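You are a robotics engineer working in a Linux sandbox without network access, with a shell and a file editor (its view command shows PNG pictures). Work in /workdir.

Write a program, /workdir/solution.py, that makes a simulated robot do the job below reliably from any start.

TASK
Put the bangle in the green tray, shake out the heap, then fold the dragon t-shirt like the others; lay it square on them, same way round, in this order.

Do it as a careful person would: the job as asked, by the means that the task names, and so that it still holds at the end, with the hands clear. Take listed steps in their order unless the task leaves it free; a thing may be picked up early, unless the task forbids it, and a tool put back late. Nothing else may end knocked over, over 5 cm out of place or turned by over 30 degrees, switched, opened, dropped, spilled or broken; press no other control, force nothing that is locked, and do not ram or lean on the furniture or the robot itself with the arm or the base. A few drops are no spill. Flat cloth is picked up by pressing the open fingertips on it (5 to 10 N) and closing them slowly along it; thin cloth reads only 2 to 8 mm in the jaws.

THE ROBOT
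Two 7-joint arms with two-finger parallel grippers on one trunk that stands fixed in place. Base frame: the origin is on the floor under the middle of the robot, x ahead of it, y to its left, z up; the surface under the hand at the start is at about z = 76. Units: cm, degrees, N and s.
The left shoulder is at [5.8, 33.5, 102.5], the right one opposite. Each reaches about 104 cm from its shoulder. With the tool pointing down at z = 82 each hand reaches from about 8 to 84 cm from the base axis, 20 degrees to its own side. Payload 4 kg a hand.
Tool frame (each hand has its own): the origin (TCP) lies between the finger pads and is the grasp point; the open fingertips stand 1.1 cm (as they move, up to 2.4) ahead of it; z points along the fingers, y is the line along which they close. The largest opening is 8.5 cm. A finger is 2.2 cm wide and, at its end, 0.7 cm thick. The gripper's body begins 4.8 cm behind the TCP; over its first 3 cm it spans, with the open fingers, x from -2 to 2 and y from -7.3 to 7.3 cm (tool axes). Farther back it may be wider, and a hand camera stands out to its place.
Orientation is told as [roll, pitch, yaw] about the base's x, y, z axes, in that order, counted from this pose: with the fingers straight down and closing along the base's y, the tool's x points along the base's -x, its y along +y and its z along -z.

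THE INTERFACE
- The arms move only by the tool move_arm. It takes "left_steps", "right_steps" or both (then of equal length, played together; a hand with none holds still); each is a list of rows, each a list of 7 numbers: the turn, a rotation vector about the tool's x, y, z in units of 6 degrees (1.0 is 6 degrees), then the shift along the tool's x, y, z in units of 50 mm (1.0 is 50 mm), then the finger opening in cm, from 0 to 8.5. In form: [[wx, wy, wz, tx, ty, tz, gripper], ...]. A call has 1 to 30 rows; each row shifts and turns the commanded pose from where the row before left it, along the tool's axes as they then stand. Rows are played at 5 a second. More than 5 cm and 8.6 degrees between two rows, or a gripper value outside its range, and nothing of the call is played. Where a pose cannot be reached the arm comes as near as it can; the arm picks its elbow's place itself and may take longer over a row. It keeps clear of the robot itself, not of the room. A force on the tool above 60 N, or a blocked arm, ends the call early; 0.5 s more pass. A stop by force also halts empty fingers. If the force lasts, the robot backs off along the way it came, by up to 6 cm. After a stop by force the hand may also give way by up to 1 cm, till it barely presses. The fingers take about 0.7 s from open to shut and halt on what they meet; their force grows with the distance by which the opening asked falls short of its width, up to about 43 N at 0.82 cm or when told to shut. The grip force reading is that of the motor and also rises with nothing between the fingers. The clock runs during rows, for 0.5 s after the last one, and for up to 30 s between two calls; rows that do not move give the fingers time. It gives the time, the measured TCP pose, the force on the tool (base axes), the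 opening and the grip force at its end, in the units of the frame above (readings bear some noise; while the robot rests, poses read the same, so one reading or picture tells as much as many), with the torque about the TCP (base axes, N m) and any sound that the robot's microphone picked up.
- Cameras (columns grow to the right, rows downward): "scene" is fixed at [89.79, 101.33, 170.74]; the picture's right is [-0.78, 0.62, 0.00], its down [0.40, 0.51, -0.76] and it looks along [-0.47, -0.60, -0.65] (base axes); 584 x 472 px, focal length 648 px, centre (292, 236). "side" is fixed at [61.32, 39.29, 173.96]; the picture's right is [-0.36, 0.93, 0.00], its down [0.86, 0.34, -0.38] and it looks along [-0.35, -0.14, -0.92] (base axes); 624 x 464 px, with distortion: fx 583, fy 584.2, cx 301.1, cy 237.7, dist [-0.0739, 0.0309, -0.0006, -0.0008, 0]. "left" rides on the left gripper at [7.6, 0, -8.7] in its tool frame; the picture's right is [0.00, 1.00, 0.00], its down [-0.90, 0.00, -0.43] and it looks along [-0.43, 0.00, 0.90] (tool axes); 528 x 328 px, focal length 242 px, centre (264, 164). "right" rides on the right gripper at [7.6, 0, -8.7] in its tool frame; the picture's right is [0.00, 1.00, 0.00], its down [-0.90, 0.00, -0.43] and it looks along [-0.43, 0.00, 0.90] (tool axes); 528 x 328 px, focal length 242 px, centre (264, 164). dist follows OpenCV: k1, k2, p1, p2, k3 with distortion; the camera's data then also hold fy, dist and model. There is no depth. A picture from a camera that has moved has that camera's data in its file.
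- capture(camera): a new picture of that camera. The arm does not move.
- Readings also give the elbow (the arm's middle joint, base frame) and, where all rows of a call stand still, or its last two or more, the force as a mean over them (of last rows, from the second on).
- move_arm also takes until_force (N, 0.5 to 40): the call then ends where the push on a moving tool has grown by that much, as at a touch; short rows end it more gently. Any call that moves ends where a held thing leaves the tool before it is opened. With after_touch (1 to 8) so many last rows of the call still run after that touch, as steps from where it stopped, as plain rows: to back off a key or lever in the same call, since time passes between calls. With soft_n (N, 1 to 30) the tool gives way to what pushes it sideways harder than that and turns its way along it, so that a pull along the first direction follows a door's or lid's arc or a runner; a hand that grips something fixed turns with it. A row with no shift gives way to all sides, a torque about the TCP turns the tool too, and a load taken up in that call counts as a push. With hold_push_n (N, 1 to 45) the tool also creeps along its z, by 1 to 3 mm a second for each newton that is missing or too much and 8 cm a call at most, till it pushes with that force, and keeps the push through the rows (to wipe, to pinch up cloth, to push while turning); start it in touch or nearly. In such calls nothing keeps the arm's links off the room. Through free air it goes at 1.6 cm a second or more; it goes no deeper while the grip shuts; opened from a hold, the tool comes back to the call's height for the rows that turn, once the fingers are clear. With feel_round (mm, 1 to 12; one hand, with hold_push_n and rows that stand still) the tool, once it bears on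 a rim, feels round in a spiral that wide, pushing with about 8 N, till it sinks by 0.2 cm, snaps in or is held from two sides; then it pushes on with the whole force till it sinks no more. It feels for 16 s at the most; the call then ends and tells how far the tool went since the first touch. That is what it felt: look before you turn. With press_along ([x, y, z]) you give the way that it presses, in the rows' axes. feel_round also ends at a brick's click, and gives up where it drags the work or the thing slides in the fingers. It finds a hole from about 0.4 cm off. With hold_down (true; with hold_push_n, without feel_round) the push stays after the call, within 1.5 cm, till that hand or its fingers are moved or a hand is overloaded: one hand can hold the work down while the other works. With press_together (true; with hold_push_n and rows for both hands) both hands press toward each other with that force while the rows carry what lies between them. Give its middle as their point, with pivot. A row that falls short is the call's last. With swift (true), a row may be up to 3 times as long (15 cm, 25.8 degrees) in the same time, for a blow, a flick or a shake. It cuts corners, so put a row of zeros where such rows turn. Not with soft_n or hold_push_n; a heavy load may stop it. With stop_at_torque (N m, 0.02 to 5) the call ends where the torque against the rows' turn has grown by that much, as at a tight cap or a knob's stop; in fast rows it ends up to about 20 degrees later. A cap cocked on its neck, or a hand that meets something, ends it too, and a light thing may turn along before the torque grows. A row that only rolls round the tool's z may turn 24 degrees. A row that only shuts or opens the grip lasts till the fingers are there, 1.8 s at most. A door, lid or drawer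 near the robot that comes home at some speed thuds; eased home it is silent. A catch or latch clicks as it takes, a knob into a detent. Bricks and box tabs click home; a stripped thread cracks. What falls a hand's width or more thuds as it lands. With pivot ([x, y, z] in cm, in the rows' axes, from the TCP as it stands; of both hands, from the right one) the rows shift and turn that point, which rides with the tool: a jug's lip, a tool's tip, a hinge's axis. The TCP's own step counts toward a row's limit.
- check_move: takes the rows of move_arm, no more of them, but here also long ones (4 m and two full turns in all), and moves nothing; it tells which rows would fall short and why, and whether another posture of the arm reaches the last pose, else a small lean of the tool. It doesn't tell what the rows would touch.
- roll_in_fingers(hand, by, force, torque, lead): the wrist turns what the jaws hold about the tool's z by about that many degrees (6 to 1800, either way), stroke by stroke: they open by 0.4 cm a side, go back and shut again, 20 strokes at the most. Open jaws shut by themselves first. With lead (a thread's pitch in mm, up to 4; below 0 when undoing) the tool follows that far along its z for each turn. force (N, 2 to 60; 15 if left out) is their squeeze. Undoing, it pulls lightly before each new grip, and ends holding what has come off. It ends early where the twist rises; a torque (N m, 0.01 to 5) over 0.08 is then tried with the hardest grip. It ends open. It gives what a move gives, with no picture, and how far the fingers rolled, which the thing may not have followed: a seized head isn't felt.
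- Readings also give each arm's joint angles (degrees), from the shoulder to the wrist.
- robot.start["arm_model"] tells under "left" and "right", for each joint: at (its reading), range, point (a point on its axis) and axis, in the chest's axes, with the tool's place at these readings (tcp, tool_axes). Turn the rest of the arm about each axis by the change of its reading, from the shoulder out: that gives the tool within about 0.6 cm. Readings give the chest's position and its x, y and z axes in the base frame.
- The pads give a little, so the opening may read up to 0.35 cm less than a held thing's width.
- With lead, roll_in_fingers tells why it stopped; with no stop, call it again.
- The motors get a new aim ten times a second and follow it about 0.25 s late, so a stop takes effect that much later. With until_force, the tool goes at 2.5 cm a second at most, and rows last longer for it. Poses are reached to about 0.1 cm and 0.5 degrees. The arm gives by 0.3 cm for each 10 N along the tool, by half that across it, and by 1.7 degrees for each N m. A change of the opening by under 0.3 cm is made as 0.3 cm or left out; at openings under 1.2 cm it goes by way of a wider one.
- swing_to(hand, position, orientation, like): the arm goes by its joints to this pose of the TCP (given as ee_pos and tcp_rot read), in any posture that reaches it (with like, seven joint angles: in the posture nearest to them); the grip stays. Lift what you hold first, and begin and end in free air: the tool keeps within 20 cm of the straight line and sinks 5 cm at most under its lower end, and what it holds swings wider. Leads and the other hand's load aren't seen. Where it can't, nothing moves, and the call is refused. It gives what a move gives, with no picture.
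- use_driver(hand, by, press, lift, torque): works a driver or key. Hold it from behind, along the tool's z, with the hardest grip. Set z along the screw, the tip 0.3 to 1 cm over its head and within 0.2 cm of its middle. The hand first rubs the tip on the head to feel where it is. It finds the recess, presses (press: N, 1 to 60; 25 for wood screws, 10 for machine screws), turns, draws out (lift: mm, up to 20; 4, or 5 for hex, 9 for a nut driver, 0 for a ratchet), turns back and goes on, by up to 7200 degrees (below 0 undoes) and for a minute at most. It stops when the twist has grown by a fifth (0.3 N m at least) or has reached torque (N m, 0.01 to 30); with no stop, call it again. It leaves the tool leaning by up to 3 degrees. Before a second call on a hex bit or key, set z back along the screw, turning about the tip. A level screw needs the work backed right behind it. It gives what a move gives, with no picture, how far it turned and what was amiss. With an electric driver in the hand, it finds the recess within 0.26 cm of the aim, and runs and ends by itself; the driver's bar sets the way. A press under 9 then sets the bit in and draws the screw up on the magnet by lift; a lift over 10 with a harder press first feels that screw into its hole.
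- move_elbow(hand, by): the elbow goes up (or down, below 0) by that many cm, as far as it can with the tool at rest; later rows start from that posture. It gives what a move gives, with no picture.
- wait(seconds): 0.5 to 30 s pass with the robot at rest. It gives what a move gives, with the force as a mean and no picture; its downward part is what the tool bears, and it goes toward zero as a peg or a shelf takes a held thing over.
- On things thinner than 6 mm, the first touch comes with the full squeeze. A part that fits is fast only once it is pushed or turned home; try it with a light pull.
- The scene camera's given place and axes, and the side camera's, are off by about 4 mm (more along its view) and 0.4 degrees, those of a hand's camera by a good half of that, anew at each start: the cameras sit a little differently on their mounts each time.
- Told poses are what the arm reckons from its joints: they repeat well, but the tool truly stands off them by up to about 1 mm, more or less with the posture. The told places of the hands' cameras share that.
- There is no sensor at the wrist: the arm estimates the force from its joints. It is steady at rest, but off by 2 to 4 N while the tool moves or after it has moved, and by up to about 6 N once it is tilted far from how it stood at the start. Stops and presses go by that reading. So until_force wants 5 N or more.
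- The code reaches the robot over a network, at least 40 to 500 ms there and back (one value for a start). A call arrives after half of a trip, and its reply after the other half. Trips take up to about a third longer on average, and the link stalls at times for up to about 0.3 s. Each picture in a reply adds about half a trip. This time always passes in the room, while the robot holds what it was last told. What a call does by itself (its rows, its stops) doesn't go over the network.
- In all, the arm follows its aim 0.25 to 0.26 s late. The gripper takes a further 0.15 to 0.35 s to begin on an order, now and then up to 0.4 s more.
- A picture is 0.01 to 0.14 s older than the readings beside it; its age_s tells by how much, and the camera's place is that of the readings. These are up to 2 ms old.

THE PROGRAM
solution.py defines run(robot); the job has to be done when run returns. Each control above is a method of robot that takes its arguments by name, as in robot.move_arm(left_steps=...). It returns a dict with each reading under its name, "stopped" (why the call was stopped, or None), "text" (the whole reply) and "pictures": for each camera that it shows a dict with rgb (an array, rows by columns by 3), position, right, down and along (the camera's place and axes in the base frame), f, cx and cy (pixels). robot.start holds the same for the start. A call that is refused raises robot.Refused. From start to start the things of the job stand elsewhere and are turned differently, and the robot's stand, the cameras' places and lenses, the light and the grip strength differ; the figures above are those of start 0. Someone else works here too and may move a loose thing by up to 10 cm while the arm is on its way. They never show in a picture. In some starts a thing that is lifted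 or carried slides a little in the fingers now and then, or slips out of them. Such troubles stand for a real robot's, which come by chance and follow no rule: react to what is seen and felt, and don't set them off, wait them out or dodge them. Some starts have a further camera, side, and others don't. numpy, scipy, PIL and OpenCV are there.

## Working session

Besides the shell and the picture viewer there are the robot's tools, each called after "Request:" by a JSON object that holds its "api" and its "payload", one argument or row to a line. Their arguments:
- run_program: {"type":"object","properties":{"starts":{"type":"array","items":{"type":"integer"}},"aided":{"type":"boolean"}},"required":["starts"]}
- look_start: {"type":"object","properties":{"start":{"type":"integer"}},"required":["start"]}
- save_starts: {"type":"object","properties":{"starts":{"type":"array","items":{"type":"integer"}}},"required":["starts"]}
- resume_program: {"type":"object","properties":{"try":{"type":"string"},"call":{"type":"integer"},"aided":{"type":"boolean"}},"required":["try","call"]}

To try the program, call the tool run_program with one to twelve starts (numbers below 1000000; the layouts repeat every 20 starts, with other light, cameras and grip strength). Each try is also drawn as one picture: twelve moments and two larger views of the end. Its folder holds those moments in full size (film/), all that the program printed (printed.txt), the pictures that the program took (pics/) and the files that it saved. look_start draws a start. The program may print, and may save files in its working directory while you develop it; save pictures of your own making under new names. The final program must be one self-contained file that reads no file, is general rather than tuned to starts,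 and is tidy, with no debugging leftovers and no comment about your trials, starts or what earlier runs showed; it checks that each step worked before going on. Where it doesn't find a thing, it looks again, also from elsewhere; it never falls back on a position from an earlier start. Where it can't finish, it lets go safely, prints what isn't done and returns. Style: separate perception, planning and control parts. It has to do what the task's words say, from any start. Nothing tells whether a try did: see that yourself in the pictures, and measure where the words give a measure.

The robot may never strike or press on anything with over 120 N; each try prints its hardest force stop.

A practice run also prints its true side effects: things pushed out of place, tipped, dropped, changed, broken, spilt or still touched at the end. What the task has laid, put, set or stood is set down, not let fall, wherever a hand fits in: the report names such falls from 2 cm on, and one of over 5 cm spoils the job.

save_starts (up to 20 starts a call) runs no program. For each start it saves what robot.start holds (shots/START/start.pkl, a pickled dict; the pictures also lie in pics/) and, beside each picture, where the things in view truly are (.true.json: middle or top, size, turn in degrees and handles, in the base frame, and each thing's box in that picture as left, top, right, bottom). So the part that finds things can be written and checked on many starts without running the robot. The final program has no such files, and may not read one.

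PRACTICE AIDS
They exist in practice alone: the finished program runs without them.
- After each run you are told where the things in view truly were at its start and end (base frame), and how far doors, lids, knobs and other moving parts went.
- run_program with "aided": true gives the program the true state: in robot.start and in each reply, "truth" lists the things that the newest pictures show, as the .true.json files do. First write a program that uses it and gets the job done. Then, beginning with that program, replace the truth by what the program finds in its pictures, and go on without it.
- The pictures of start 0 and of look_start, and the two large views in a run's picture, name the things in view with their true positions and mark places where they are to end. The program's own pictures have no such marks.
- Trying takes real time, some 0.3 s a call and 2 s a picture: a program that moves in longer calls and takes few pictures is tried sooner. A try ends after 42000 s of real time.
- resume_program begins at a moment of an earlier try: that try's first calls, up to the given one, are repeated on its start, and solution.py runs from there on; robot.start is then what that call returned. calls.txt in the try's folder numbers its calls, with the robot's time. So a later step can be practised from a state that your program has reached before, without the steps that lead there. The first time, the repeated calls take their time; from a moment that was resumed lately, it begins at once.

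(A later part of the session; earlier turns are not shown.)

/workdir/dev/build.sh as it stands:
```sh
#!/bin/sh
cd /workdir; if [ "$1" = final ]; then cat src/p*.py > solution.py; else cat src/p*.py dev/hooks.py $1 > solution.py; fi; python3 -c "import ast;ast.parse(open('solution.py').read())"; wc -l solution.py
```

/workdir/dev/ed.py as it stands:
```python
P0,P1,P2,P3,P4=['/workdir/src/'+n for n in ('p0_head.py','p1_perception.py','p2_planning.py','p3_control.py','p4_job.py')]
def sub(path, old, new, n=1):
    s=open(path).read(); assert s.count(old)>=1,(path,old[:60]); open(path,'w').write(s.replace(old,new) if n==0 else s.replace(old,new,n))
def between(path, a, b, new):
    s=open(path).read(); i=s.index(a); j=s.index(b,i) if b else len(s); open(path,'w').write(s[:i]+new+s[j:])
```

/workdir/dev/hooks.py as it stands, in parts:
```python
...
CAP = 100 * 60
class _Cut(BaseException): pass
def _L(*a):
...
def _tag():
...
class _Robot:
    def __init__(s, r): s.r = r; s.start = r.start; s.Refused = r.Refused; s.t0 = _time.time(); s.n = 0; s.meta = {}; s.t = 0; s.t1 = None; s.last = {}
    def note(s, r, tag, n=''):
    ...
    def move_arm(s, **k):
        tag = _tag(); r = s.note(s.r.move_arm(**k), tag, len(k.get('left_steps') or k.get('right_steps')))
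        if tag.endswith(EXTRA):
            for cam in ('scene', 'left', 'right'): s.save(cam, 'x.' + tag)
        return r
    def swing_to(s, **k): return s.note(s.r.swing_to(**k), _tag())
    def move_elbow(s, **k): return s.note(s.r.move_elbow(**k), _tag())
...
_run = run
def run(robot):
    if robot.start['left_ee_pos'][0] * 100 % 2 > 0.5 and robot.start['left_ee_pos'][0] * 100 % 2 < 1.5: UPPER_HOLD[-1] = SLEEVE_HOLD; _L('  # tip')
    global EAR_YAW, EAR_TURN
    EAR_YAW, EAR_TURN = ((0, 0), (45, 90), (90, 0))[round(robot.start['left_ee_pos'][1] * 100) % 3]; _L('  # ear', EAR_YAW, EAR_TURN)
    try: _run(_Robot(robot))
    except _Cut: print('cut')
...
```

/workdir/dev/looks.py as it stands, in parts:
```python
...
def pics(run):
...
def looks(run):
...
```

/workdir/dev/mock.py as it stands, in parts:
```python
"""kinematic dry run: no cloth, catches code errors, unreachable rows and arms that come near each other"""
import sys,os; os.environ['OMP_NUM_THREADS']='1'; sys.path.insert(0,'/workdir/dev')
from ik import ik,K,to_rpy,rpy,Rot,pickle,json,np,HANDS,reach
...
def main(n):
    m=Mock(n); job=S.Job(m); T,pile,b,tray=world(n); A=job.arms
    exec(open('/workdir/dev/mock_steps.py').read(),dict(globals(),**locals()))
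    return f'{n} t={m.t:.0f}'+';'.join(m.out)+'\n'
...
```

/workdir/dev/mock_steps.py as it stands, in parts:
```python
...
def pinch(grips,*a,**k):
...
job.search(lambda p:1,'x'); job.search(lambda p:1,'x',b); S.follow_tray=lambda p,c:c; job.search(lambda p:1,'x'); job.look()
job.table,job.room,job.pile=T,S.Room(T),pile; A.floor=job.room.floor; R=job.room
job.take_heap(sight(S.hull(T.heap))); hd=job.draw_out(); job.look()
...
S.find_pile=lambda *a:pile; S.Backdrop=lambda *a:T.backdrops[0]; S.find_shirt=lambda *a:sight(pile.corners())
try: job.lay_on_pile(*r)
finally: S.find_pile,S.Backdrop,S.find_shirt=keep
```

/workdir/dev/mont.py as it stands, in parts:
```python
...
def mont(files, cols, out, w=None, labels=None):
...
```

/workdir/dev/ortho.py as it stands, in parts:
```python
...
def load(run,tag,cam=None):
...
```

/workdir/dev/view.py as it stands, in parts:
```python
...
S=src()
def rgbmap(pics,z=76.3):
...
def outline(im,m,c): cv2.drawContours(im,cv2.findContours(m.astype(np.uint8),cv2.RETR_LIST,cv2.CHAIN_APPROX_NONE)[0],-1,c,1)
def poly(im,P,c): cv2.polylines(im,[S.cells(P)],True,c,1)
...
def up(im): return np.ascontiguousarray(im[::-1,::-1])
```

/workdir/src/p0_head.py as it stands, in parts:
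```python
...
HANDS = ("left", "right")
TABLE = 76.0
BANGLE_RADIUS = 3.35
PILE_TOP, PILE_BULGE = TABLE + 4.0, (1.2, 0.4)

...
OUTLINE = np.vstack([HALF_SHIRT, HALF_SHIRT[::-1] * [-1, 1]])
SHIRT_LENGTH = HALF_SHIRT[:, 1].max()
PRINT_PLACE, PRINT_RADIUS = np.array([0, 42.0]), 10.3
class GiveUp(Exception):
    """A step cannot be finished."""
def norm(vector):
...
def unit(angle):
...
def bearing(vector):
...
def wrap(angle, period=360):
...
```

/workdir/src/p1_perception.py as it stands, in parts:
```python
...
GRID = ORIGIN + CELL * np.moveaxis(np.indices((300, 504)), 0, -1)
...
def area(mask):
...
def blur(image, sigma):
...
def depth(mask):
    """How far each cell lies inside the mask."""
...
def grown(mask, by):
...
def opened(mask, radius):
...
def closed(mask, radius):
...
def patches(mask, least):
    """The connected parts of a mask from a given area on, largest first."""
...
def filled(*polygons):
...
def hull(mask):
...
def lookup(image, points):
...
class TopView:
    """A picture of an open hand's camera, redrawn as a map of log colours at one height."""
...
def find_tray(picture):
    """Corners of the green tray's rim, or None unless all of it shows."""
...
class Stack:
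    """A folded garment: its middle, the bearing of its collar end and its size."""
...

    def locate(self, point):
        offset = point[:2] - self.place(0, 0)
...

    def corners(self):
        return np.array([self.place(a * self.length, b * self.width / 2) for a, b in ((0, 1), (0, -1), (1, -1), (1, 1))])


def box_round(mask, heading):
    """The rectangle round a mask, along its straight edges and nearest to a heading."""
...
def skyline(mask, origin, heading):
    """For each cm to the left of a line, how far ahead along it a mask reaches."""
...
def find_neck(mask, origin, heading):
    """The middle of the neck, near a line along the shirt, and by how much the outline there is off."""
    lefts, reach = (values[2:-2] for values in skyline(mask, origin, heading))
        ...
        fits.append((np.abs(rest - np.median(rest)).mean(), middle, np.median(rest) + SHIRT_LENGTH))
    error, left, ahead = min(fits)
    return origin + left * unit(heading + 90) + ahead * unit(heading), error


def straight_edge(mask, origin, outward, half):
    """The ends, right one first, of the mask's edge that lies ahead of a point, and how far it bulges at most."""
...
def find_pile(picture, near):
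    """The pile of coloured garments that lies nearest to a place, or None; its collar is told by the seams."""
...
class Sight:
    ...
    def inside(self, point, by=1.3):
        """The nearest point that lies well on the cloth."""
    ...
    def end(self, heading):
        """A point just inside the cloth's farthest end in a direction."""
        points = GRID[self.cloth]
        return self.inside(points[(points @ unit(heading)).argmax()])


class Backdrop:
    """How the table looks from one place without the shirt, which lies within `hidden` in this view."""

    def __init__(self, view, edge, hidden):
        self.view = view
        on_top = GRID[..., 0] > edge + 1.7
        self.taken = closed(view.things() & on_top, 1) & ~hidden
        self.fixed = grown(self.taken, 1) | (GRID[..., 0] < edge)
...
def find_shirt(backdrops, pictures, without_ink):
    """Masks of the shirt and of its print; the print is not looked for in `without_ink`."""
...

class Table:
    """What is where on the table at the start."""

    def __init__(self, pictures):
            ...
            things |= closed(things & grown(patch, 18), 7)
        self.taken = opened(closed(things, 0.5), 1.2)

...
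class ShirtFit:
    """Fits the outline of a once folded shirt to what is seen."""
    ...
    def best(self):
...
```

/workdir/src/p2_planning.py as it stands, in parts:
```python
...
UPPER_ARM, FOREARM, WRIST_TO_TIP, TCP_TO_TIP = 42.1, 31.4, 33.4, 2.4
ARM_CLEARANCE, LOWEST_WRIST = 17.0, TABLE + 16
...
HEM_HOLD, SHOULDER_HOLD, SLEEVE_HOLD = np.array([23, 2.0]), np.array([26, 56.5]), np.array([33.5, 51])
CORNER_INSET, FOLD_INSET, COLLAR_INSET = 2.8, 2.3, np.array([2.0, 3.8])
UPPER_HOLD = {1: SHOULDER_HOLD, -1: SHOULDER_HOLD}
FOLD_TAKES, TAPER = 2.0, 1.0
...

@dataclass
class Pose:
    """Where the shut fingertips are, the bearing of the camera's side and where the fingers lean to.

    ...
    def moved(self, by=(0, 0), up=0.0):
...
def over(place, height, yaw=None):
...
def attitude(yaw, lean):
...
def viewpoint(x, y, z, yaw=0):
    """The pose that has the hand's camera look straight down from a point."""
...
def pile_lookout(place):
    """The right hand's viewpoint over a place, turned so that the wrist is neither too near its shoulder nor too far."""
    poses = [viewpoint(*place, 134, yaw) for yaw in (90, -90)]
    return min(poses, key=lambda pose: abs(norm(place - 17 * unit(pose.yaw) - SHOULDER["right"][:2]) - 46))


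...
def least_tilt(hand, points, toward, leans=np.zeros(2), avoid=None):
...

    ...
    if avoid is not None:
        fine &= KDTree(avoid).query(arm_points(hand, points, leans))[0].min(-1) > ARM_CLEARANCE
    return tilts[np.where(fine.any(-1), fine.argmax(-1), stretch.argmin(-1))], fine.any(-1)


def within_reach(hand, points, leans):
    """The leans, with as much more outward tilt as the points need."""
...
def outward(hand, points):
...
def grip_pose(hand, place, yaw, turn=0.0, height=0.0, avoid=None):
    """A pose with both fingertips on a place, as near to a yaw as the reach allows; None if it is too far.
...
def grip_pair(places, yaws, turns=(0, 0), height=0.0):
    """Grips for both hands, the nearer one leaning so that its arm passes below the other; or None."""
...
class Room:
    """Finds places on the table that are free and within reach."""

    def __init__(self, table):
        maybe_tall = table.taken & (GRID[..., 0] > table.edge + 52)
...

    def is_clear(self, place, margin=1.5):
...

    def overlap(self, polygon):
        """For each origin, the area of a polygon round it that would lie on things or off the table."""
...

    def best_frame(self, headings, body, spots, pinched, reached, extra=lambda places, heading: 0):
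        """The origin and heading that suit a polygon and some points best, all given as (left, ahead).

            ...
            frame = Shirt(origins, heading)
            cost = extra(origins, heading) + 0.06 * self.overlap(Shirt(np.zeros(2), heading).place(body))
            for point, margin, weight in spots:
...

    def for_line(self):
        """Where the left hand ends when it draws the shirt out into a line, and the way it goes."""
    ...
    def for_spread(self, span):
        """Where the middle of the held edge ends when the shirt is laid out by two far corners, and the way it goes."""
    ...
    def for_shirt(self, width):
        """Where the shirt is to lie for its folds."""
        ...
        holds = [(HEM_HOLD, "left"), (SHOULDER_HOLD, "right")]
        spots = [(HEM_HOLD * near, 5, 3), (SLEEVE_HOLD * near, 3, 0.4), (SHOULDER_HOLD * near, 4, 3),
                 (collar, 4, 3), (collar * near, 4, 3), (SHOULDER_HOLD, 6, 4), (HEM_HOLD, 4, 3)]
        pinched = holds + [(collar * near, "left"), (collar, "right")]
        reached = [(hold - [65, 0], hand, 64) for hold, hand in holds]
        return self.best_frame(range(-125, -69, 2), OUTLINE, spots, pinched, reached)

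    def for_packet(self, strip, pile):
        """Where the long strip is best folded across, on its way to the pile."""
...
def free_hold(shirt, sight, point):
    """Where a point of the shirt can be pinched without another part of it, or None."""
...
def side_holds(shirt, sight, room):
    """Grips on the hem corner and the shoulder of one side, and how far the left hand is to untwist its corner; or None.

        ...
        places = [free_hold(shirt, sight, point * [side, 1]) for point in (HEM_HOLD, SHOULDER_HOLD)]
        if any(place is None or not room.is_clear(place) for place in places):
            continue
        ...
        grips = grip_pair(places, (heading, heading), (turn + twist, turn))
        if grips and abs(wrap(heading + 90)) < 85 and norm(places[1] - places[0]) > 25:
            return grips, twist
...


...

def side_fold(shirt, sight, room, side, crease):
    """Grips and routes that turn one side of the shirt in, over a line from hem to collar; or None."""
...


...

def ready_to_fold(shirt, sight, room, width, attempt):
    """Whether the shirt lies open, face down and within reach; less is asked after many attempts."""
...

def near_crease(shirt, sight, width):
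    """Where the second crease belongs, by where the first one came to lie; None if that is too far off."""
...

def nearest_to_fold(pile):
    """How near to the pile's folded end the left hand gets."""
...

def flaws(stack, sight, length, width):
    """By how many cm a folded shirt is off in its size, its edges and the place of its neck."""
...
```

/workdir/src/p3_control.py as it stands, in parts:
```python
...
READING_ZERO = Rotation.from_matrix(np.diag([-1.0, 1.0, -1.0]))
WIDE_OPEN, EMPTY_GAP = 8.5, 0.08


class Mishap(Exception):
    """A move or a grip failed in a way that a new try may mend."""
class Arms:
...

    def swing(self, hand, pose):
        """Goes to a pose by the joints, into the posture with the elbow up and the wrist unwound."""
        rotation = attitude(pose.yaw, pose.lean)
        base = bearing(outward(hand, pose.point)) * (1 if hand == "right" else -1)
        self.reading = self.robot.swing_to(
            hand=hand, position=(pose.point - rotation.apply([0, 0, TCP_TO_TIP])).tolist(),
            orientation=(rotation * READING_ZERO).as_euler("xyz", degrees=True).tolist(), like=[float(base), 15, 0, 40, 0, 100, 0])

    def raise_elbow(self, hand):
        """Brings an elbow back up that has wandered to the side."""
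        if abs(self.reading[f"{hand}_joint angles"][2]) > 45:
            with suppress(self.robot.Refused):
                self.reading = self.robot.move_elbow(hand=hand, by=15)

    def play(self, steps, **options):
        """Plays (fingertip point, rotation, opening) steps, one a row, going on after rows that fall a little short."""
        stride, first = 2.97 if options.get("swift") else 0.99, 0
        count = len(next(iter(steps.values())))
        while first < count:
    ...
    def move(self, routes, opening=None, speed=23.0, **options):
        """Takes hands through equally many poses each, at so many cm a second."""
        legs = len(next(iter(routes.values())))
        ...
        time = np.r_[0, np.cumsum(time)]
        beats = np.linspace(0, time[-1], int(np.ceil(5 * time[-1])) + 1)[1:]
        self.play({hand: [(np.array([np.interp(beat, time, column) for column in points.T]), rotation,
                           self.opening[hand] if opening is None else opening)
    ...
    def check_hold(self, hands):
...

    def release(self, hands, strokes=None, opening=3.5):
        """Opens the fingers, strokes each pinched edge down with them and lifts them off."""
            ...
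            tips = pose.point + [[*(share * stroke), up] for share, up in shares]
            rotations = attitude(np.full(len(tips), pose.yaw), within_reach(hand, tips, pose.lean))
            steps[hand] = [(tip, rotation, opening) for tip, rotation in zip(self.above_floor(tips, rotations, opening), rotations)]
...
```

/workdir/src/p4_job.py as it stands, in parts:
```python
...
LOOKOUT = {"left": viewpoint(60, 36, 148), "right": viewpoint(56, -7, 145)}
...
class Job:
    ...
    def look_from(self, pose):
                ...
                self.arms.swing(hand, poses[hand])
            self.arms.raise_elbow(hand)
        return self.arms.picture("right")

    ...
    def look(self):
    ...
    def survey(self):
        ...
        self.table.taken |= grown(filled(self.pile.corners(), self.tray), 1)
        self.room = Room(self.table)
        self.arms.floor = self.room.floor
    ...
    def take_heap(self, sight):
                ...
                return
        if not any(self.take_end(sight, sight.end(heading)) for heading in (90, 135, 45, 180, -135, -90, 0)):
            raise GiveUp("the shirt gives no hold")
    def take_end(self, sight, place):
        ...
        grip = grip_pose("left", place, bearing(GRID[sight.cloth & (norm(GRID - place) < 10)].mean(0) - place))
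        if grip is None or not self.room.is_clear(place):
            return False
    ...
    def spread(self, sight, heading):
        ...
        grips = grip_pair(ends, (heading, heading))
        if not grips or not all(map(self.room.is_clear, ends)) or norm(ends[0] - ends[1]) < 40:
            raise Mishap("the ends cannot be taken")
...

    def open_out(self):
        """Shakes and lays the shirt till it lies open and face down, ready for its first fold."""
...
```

View /workdir/tmp/m.png

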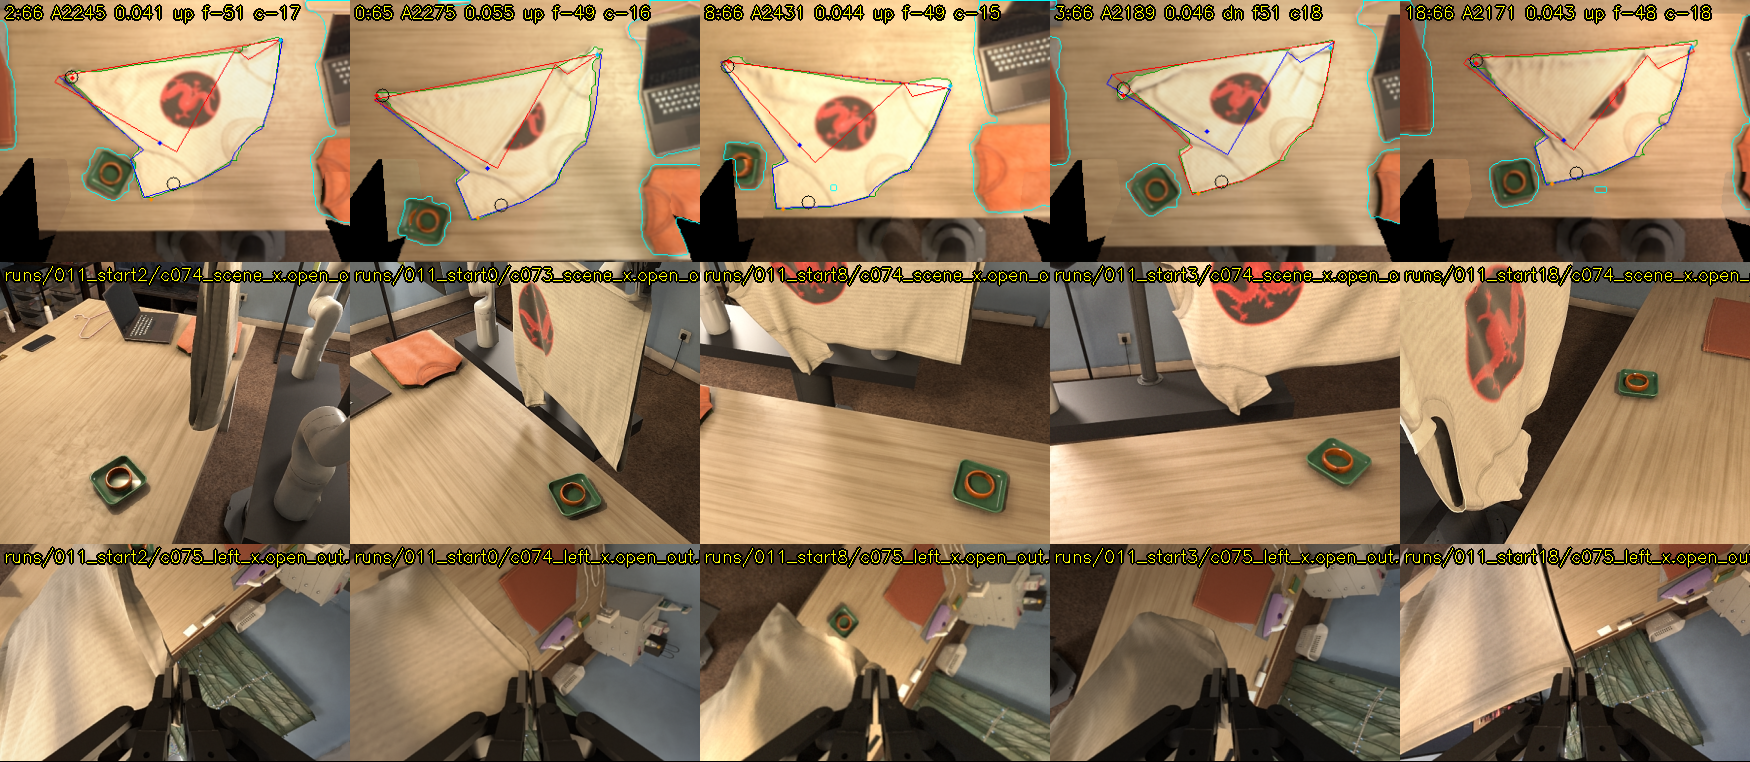

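```bash
cd /workdir/dev && cat > /tmp/e.py <<'EOF'
import sys; sys.path.insert(0,'/workdir/dev')
from ed import *
sub(P0, "(1.2, 0.4)", "(1.8, 0.5)")
# perception
between(P1, "    def locate(self", "    def corners(self)", '''    def locate(self, points):
        return (points[..., :2] - self.place(0, 0)) @ np.transpose([unit(self.heading), unit(self.heading + 90)])

''')
sub(P1, '''class Table:
''', '''def find_on_pile(backdrop, picture):
    """The folded shirt on the pile, whose own colour must not pass for the print."""
    pale = find_shirt([backdrop], [picture], backdrop.view.seen)
    return find_shirt([backdrop], [picture], ~filled(hull(pale.cloth)))


class Table:
''')
sub(P1, "        self.taken = opened(closed(things, 0.5), 1.2)", "        self.taken = things & np.any(patches(opened(closed(things, 0.5), 1.2), 20), 0)")
sub(P1, '''        return self.inside(points[(points @ unit(heading)).argmax()])
''', '''        return self.inside(points[(points @ unit(heading)).argmax()])

    def tips(self):
        """Points just inside the corners of the cloth's outline, the farthest from its middle first."""
        corners = cv2.approxPolyDP(hull(self.cloth).astype(np.float32), 3, True)[:, 0]
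        return [self.inside(corner) for corner in corners[np.argsort(-norm(corners - GRID[self.cloth].mean(0)))]]

    def box(self, heading):
        return box_round(opened(self.cloth, 2), heading)
''')
# planning
between(P2, "UPPER_HOLD =", "\n\n@dataclass", """FOLD_TAKES, TAPER, FLARE = 0.0, 1.2, 0.2
COLLAR_UNROLLS, HEM_TRAILS, LET_GO = 2.0, 21.5, 2.4
""")
sub(P2, "    poses = [viewpoint(*place, 134, yaw) for yaw in (90, -90)]\n    return min(poses, key=lambda pose: abs(norm(place - 17 * unit(pose.yaw)",
        "    poses = [viewpoint(*(place - 6 * unit(yaw)), 134, yaw) for yaw in (90, -90)]\n    return min(poses, key=lambda pose: abs(norm(place - 23 * unit(pose.yaw)")
between(P2, "    def __init__(self, table):", "    def overlap(", '''    def __init__(self, table, pile, tray):
        known = grown(filled(pile.corners(), tray), 0.5)
        taken = table.taken & ~grown(known, 4) | known
        free = table.top & ~taken & ~grown(opened(taken & (GRID[..., 0] > table.edge + 52), 5), 5)
        self.clearance = depth(free) - depth(~free)
        self.bare = depth(table.top & ~taken)
        self.hindrance = np.maximum(blur(grown(taken, 3), 2), 0.3 * ~table.top)[::3, ::3].astype(np.float32)
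        self.floor = TABLE + (PILE_TOP - TABLE) * taken

    def admits(self, grip):
        """Whether there is such a grip, with both open fingers on the free table."""
        return grip is not None and lookup(self.bare, grip.point[:2] + np.outer((-2.3, 0, 2.3), unit(grip.yaw + 90))).min() > 1.3

''')
sub(P2, "(SHOULDER_HOLD, 6, 4), (HEM_HOLD, 4, 3)]", "(SHOULDER_HOLD, 6, 4), (HEM_HOLD, 5, 3)]\n        spots += [((u, 0), 5, 0.7) for u in (-32, -24, -16, -8)]")
sub(P2, "spots = [(HEM_HOLD * near, 5, 3), (SLEEVE_HOLD * near, 3, 0.4), (SHOULDER_HOLD * near, 4, 3),", "spots = [(HEM_HOLD * near, 6, 3), (SLEEVE_HOLD * near, 4, 0.4), (SHOULDER_HOLD * near, 5, 3),")
sub(P2, "(collar, 4, 3), (collar * near, 4, 3)", "(collar, 6, 3), (collar * near, 6, 3)")
sub(P2, "        if any(place is None or not room.is_clear(place) for place in places):", "        if any(place is None for place in places):")
sub(P2, "        if grips and abs(wrap(heading + 90)) < 85 and", "        if grips and all(map(room.admits, grips.values())) and abs(wrap(heading + 90)) < 85 and")
between(P2, "def side_fold(", "def ready_to_fold(", '''def loose_ends(shirt, sight, attempt):
    """Places by which to hang the shirt up anew: its free hem corners, by turns, then its free sleeves."""
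    side = (-1) ** (attempt // 2)
    places = [free_hold(shirt, sight, point * [u, 1]) for point in (HEM_HOLD, SLEEVE_HOLD) for u in (side, -side)]
    return [place for place in places if place is not None]


def side_fold(shirt, sight, room, side, crease):
    """Grips and routes that turn one side of the shirt in, over a line from hem to collar; or None."""
    heading = bearing(crease[1] - crease[0])
    inward = unit(heading - 90 * side)
    choices = {"left": np.linspace(HEM_HOLD, HEM_HOLD + [0, 15], 6),
               "right": np.linspace(SHOULDER_HOLD if side > 0 else SLEEVE_HOLD, (21, 60), 11)}
    grips, routes = {}, {}
    for hand in HANDS:
        places = (sight.inside(shirt.place(point * [side, 1])) for point in choices[hand])
        grips[hand] = next(filter(room.admits, (grip_pose(hand, place, heading) for place in places)), None)
        if grips[hand] is None:
            return None
        radius = (crease[0] - grips[hand].point[:2]) @ inward - FOLD_TAKES
        routes[hand] = [grips[hand].moved(inward * radius * (1 - np.cos(angle)), LET_GO + 0.5 * radius * np.sin(angle))
                        for angle in np.radians((30, 60, 90, 120, 150, 180))]
    return grips, routes


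def far_crease(shirt, sight, width):
    """Where the first crease belongs: half a width from the neck, and a little nearer to the middle at the hem."""
    neck = find_neck(sight.cloth, shirt.hem, shirt.heading)
    return np.array([shirt.place((width / 2 - TAPER, 0)), neck + (width / 2 + FLARE) * unit(shirt.heading + 90)])


''')
between(P2, "def near_crease(", "def nearest_to_fold(", '''def near_crease(first, sight, width):
    """Where the second crease belongs, by how far the first one came to lie off its line; None if that is too far."""
    outward_ = bearing(first[1] - first[0]) + 90
    ends, bulge = straight_edge(sight.cloth, first.mean(0), outward_, 27)
    errors = (ends[::-1] - first) @ unit(outward_)
    if bulge > 3 or abs(errors[0]) > 5 or abs(errors[1]) > 3.5:
        return None
    widths = width + np.array([-2 * TAPER, 2 * FLARE]) + np.clip(errors[1], -0.5, 0.5)
    return first + np.outer(errors - widths, unit(outward_))


''')
sub(P2, "outward_", "away", 0)
between(P2, "def flaws(", None, '''def flaws(packet, sight, pile):
    """By how many cm a folded shirt is off: in its width, in its edges, and in the place of its print."""
    sides = [skyline(opened(sight.cloth, 1), packet.middle, packet.heading + turn)[1] for turn in (90, 180, 270)]
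    ink = packet.locate(GRID[sight.ink]) if area(sight.ink) > 100 else np.zeros((1, 2))
    low, high = np.percentile(ink, (0.3, 99.7), axis=0)
    return {"width": packet.width - pile.width, "edges": max(side.max() - np.median(side) for side in sides),
            "length": high[0] + SHIRT_LENGTH - PRINT_PLACE[1] - PRINT_RADIUS - pile.length, "middle": (low[1] + high[1]) / 2}
''')
sub(P1, '''"""The middle of the neck, near a line along the shirt, and by how much the outline there is off."""''', '''"""The middle of the neck, near a line along the shirt."""''')
sub(P1, "    error, left, ahead = min(fits)\n    return origin + left * unit(heading + 90) + ahead * unit(heading), error", "    _, left, ahead = min(fits)\n    return origin + left * unit(heading + 90) + ahead * unit(heading)")
sub(P2, "min(-1) > ARM_CLEARANCE", "min(-1) > ARM_CLEARANCE + 3")
# control
sub(P3, "WIDE_OPEN, EMPTY_GAP = 8.5, 0.08", "WIDE_OPEN, EMPTY_GAP = 8.5, 0.08\nBRAKING = 35.0")
between(P3, "    def swing(", "    def play(", '''    def swing(self, hand, pose):
        """Goes to a pose by the joints, into the posture with the elbow up."""
        rotation = attitude(pose.yaw, within_reach(hand, pose.point, pose.lean))
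        radial, sign = float(bearing(outward(hand, pose.point))), 1 if hand == "right" else -1
        self.reading = self.robot.swing_to(
            hand=hand, position=(pose.point - rotation.apply([0, 0, TCP_TO_TIP])).tolist(),
            orientation=(rotation * READING_ZERO).as_euler("xyz", degrees=True).tolist(),
            like=[sign * radial, 15, 0, 40, 0, 100, sign * (pose.yaw - radial)])

    def elbow_aside(self, hand):
        """By how many degrees an elbow has wandered to the side."""
        return abs(self.reading[f"{hand}_joint angles"][2])

    def raise_elbow(self, hand):
        with suppress(self.robot.Refused):
            self.reading = self.robot.move_elbow(hand=hand, by=15)

''')
sub(P3, '''"""Takes hands through equally many poses each, at so many cm a second."""''', '''"""Takes hands through equally many poses each, at so many cm a second, and brakes gently."""''')
sub(P3, "        beats = np.linspace(0, time[-1], int(np.ceil(5 * time[-1])) + 1)[1:]\n", '''        ramp = speed / BRAKING
        lasts = time[-1] + ramp / 2 if time[-1] > ramp / 2 else np.sqrt(2 * ramp * time[-1])
        to_go = np.linspace(lasts, 0, int(np.ceil(5 * lasts)) + 1)[1:]
        beats = time[-1] - np.where(to_go > ramp, to_go - ramp / 2, to_go ** 2 / (2 * ramp))
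''')
# job
sub(P4, "            self.arms.raise_elbow(hand)\n", '''            elif poses[hand] is LOOKOUT[hand] and self.arms.elbow_aside(hand) > 28:
                with suppress(self.arms.robot.Refused):
                    self.arms.swing(hand, poses[hand])
            if self.arms.elbow_aside(hand) > 45:
                self.arms.raise_elbow(hand)
''')
sub(P4, "self.room = Room(self.table)", "self.room = Room(self.table, self.pile, self.tray)")
sub(P4, "        if not any(self.take_end(sight, sight.end(heading)) for heading in (90, 135, 45, 180, -135, -90, 0)):",
        "        if not any(self.take_end(sight, place) for place in sight.tips() + [top]):")
sub(P4, "        if grip is None or not self.room.is_clear(place):", "        if not self.room.admits(grip):")
sub(P4, "not all(map(self.room.is_clear, ends))", "not all(map(self.room.admits, grips.values()))")
between(P4, "    def open_out(", "def run(", '''    def open_out(self, heading):
        """Shakes and lays the shirt till it lies open and face down; `heading` is the way it was last drawn, if it was."""
        in_line = False
        for attempt in range(20):
            sight = self.see_shirt()
            shirt = ShirtFit(sight).best() if not in_line and area(sight.cloth) > 1500 else None
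            known = shirt is not None and shirt.misfit < 0.16
            if known and ready_to_fold(shirt, sight, self.room, self.pile.width, attempt):
                return shirt, sight
            side = known and side_holds(shirt, sight, self.room)
            ends = loose_ends(shirt, sight, attempt) if known else []
            ends += [] if heading is None else [sight.end(heading + 180)] + sight.tips()
            try:
                if side:
                    heading = self.lay_by_side(*side)
                elif in_line:
                    heading, in_line = self.spread(sight, heading), False
                elif any(self.take_end(sight, place) for place in ends):
                    heading, in_line = self.draw_out(), True
                else:
                    self.take_heap(sight)
                    heading = self.draw_out()
            except Mishap:
                self.put_down()
                heading, in_line = None, False
        raise GiveUp("the shirt would not lie flat")

    def take(self, grips, thickness):
        """Pinches the shirt for a fold; a failed try is repeated once, from fresh postures."""
        try:
            self.arms.pinch(grips, thickness=thickness)
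        except Mishap:
            self.put_down()
            self.look()
            self.arms.pinch(grips, thickness=thickness)

    def fold_side(self, shirt, sight, side, crease):
        plan = crease is not None and side_fold(shirt, sight, self.room, side, crease)
        if not plan:
            raise Mishap("a side cannot be folded as it lies")
        grips, routes = plan
        self.take(grips, 0.1)
        self.arms.move(routes, speed=18)
        self.arms.check_hold(HANDS)
        self.arms.release(HANDS)
        return self.see_shirt()

    def fold_sides(self, shirt, sight):
        """Turns both sides in; gives the long strip."""
        first = far_crease(shirt, sight, self.pile.width)
        sight = self.fold_side(shirt, sight, 1, first)
        sight = self.fold_side(shirt, sight, -1, near_crease(first, sight, self.pile.width))
        strip = sight.box(shirt.heading)
        if abs(strip.width - self.pile.width) > 6:
            raise Mishap("the strip is not neat")
        return strip, sight

    def corner_grips(self, stack, sight, alongs, inset, yaws):
        """Grips on the two corners at one end of a stack, with the left hand nearer to the robot."""
        near = np.sign(unit(stack.heading)[1]) * (stack.width / 2 - inset)
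        grips = grip_pair([sight.inside(stack.place(along, side * near), 1.5) for along, side in zip(alongs, (1, -1))], yaws)
        if not grips:
            raise Mishap("a corner is out of reach")
        return grips

    def carry(self, grips, ends, heading, way, speed):
        """Takes two held corners by stations, each a shift from their ends along a heading and a height."""
        turn = wrap(bearing(ends[0] - ends[1]) - bearing(grips["left"].point - grips["right"].point))
        self.arms.move({hand: [grips[hand].moved(up=4)] + [over(end + shift * unit(heading), height, grips[hand].yaw + turn)
                                                           for shift, height in way] for hand, end in zip(HANDS, ends)}, speed=speed)
        self.arms.check_hold(HANDS)

    def fold_across(self, strip, sight):
        """Lifts the strip by its shoulders, trails its hem into place and lays the upper part back over it."""
        packet = self.room.for_packet(strip, self.pile)
        grips = self.corner_grips(strip, sight, 2 * [strip.length - COLLAR_INSET[1]], COLLAR_INSET[0], 2 * [strip.heading + 90])
        self.take(grips, 0.3)
        top, hem = packet.length - COLLAR_INSET[1] - COLLAR_UNROLLS, SHIRT_LENGTH - packet.length - 2.7
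        half = norm(grips["left"].point - grips["right"].point) / 2
        way = [(hem, 36), (hem, 57), (hem - HEM_TRAILS, 50), (-3, top + 3), (0.5 * top, 0.65 * top), (top, 5), (top, 1.8)]
        self.carry(grips, [packet.place(0, side * half) for side in (1, -1)], packet.heading, way, 20)
        self.arms.release(HANDS, STROKE * unit(packet.heading))

    def lay_on_pile(self, packet, sight):
        """Draws the packet onto the pile by its folded end."""
        grips = self.corner_grips(packet, sight, (nearest_to_fold(self.pile), FOLD_INSET), CORNER_INSET,
                                  (packet.heading, packet.heading + 90))
        self.take(grips, 0.6)
        short = np.clip(-flaws(packet, sight, self.pile)["length"] / 2, -1, 2)
        ends = [self.pile.place(*packet.locate(grips[hand].point) + (short, 0)) for hand in HANDS]
        way = np.array([(self.pile.length, 9), (8, 6.5), (0, 5), (0, LET_GO)]) + (0, PILE_TOP - TABLE)
        self.carry(grips, ends, self.pile.heading, way, 14)
        self.arms.release(HANDS)

    def stack_up(self):
        """Checks the packet, lays it on the pile and gives it as it lies there."""
        lookout, picture = self.measure_pile(self.pile.middle)
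        sight = self.see_shirt()
        backdrop = Backdrop(TopView(picture, PILE_TOP + 1.3), self.table.edge, grown(sight.cloth, 5))
        self.lay_on_pile(sight.box(90), sight)
        sight = find_on_pile(backdrop, self.look_from(lookout))
        return sight.box(self.pile.heading), sight

    def take_off_pile(self, packet, sight):
        """Takes the packet back by its collar; gives the way it is drawn out."""
        place = sight.inside(packet.place(packet.length - 3, 8), 2)
        grip = grip_pose("left", place, packet.heading, height=PILE_TOP - TABLE)
        self.arms.move({"right": [RIGHT_ASIDE]}, speed=45)
        self.arms.pinch({"left": grip}, thickness=0.3)
        return self.draw_out()

    def fold_shirt(self):
        self.survey()
        heading = None
        for _ in range(4):
            try:
                self.fold_across(*self.fold_sides(*self.open_out(heading)))
                packet, sight = self.stack_up()
                flaws(packet, sight, self.pile)
                heading = self.take_off_pile(packet, sight)
            except Mishap:
                self.put_down()
                heading = None
        raise GiveUp("the folds would not come out neatly")


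''')
sub(P2, "COLLAR_UNROLLS, HEM_TRAILS", "STROKE = 5.0\nCOLLAR_UNROLLS, HEM_TRAILS")
between(P3, "    def release(", "            rotations = attitude(np.full", '''    def release(self, hands, stroke=np.zeros(2), opening=3.5):
        """Opens the fingers, strokes the pinched edge down with them if asked, and lifts them off."""
        shares = ((0, 0), (0.25, 0), (0.5, 0), (0.75, 0), (1, 0.3), (1, 2.5), (1, 6)) if stroke.any() else ((0, 0), (0, 2.5), (0, 6))
        steps = {}
        for hand in hands:
            pose = self.pose(hand)
            tips = pose.point + [[*(share * stroke), up] for share, up in shares]
''')
H='/workdir/dev/hooks.py'
between(H, "    if robot.start['left_ee_pos'][0]", "    try: _run(", "    global STROKE\n    STROKE = (5.0, 5.0, 0.0)[round(robot.start['left_ee_pos'][1] * 100) % 3]; _L('  # stroke', STROKE)\n")
sub(H, "        tag = _tag(); r = s.note(s.r.move_arm", "        tag = _tag()\n        if tag == 'take_off_pile' and _time.time() - s.t0 > CAP - 600: raise _Cut()\n        r = s.note(s.r.move_arm")
EOF
python3 /tmp/e.py; ./build.sh; grep -n "is_clear\|UPPER_HOLD\|EAR_" ../src/*; cat t_plan.py
python3 - <<'EOF'
import sys; sys.path.insert(0,'/workdir/dev')
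from ed import *
M='/workdir/dev/mock_steps.py'
sub(M,"S.Room(T)","S.Room(T,pile,tray)")
sub(M,"try: job.lay_on_pile(*r)","try: job.take_off_pile(*job.stack_up())")
EOF
python3 mock.py 1 18 | cut -c1-400
```

```text
1420 solution.py
from view import *
ims=[]
for s in range(20):
    r=f'/workdir/runs/00{5+s//10}_start{s}'; P=load(r,'ref'); T=S.Table(P)
    tr={t['name']:t for p in P for t in p['meta']['truth']}
    T.taken&=S.norm(S.GRID-tr['bangle']['centre'][:2])>7; t=tr['bangle tray']
    T.taken=S.opened(T.taken,1)|S.filled(S.Stack(np.array(t['top'][:2]),t['yaw'],15,15).corners()); T.first[0].seen|=S.GRID[...,0]<100
    pile=S.find_pile(load(r,"pile")[0],79.6,S.GRID[T.heap].mean(0)); R=S.Room(T); im=rgbmap(P)
    f=R.for_line(); poly(im,f.place([(0,0),(0,-78)]),(0,0,0))
    f=R.for_spread(66); poly(im,f.place([(33,0),(12,-44),(-12,-44),(-33,0)]),(0,140,0))
    f=R.for_shirt(28.4); poly(im,f.place(S.OUTLINE),(255,0,0)); st=S.Stack(f.place((0,32.5)),f.heading,65,28.4); poly(im,st.corners(),(255,0,0))
    p=R.for_packet(st,pile); poly(im,p.corners(),(0,0,255)); print(s,f.heading,p.heading,round(pile.heading),end=' | ')
    ims.append(up(im))
mont(ims,4,'/workdir/tmp/m.png',420,list(range(20)))
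1 t=249  head -111 tilts [45, 21]; LEAN take_off_pile
18 t=248  head -97 tilts [47, 43]
```

```bash
cd /workdir/dev && python3 - <<'EOF'
from ed import *
sub(P1, "        self.taken = things & np.any(patches(opened(closed(things, 0.5), 1.2), 20), 0)", "        things = opened(closed(things, 0.5), 1.2)\n        self.taken = things & np.any(patches(things, 20), 0)")
EOF
cat > t_plan.py <<'EOF'
from looks import *
import os
from multiprocessing import Pool
def world(s):
    d=f'/workdir/runs/011_start{s}'
    if not os.path.exists(d):
        import mock; T,pile,b,tray=mock.world(s); return T,pile,tray,load(f'/workdir/runs/00{5+s//10}_start{s}','ref')
    L=looks(d); P=L[min(L)]; T=S.Table(P); A=pics(d)
    p=next(p for p in A.values() if 'measure_pile' in p['meta']['tag']); pile=S.find_pile(p,p['position'][:2])
    tray=next(t for t in (S.find_tray(p) for p in A.values()) if t is not None); T.taken|=S.grown(S.filled(pile.corners(),tray),1)
    return T,pile,tray,P
def one(s):
    T,pile,tray,P=world(s); R=S.Room(T,pile,tray); im=rgbmap(P); outline(im,R.bare>0,(255,255,0))
    f=R.for_line(); poly(im,f.place([(0,0),(0,-78)]),(0,0,0))
    f=R.for_spread(77); poly(im,f.place([(38,0),(12,-44),(-12,-44),(-38,0)]),(0,140,0))
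    f=R.for_shirt(28.4); poly(im,f.place(S.OUTLINE),(255,0,0)); st=S.Stack(f.place((0,33.3)),f.heading,66.7,28.4)
    p=R.for_packet(st,pile); poly(im,p.corners(),(0,0,255)); return up(im)[:280,20:440]
if __name__=='__main__':
    ss=[int(a) for a in sys.argv[1:]] or list(range(20)); mont(Pool(2).map(one,ss),5,'/workdir/tmp/m.png',330,ss)
EOF
python3 t_plan.py
```

```text
(no output)
```

View /workdir/tmp/m.png

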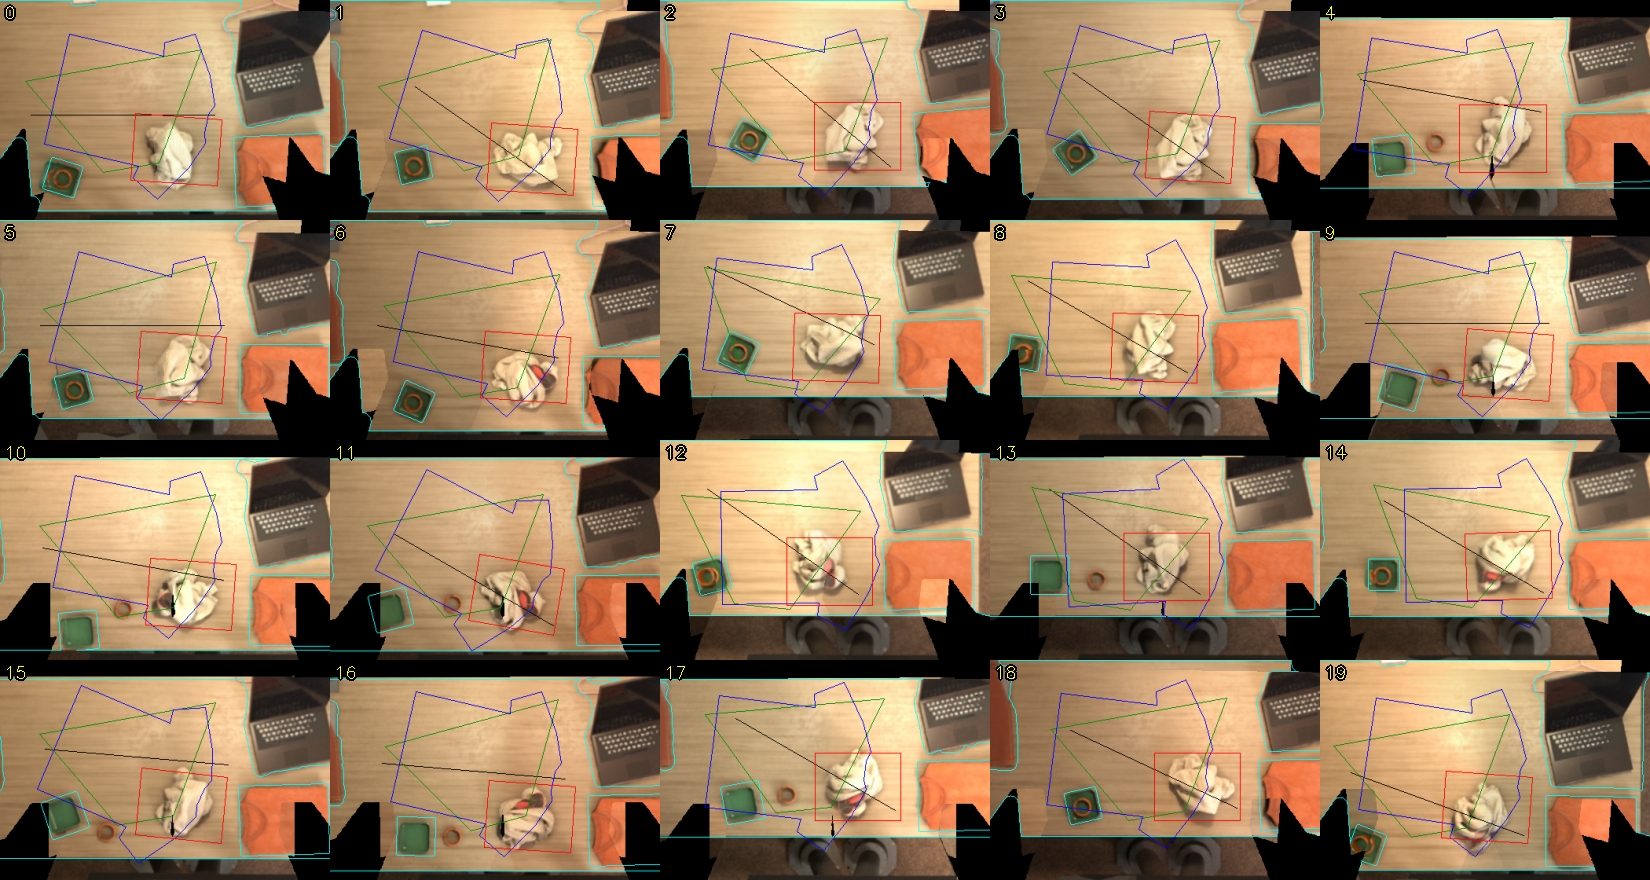

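```bash
cd /workdir/dev && python3 - <<'EOF'
from ed import *
sub(P2, "spots += [((u, 0), 5, 0.7) for u in (-32, -24, -16, -8)]", "spots += [((u, 0), 3, 0.7) for u in (-32, -24, -16, -8)]")
sub(P2, "(HEM_HOLD * near, 6, 3)", "(HEM_HOLD * near, 5, 3)")
sub(P2, "(collar, 6, 3), (collar * near, 6, 3)", "(collar, 5, 3), (collar * near, 5, 3)")
sub(P2, "        return self.best_frame(range(-125, -69, 2), OUTLINE, spots, pinched, reached)", "        return self.best_frame(range(-125, -69, 2), OUTLINE, spots, pinched, reached, strictness=0.15)")
sub(P2, "reached, extra=lambda places, heading: 0):", "reached, extra=lambda places, heading: 0, strictness=0.06):")
sub(P2, "+ 0.06 * self.overlap", "+ strictness * self.overlap")
sub(P2, "0.3 * ~table.top", "0.2 * ~table.top")
sub('/workdir/dev/mock.py', "t['yaw'],15,15", "t['yaw'],12,12")
EOF
python3 t_plan.py 1 2 3 4 7 11 12 13 14 15 17 18 5 9 16
```

```text
(no output)
```

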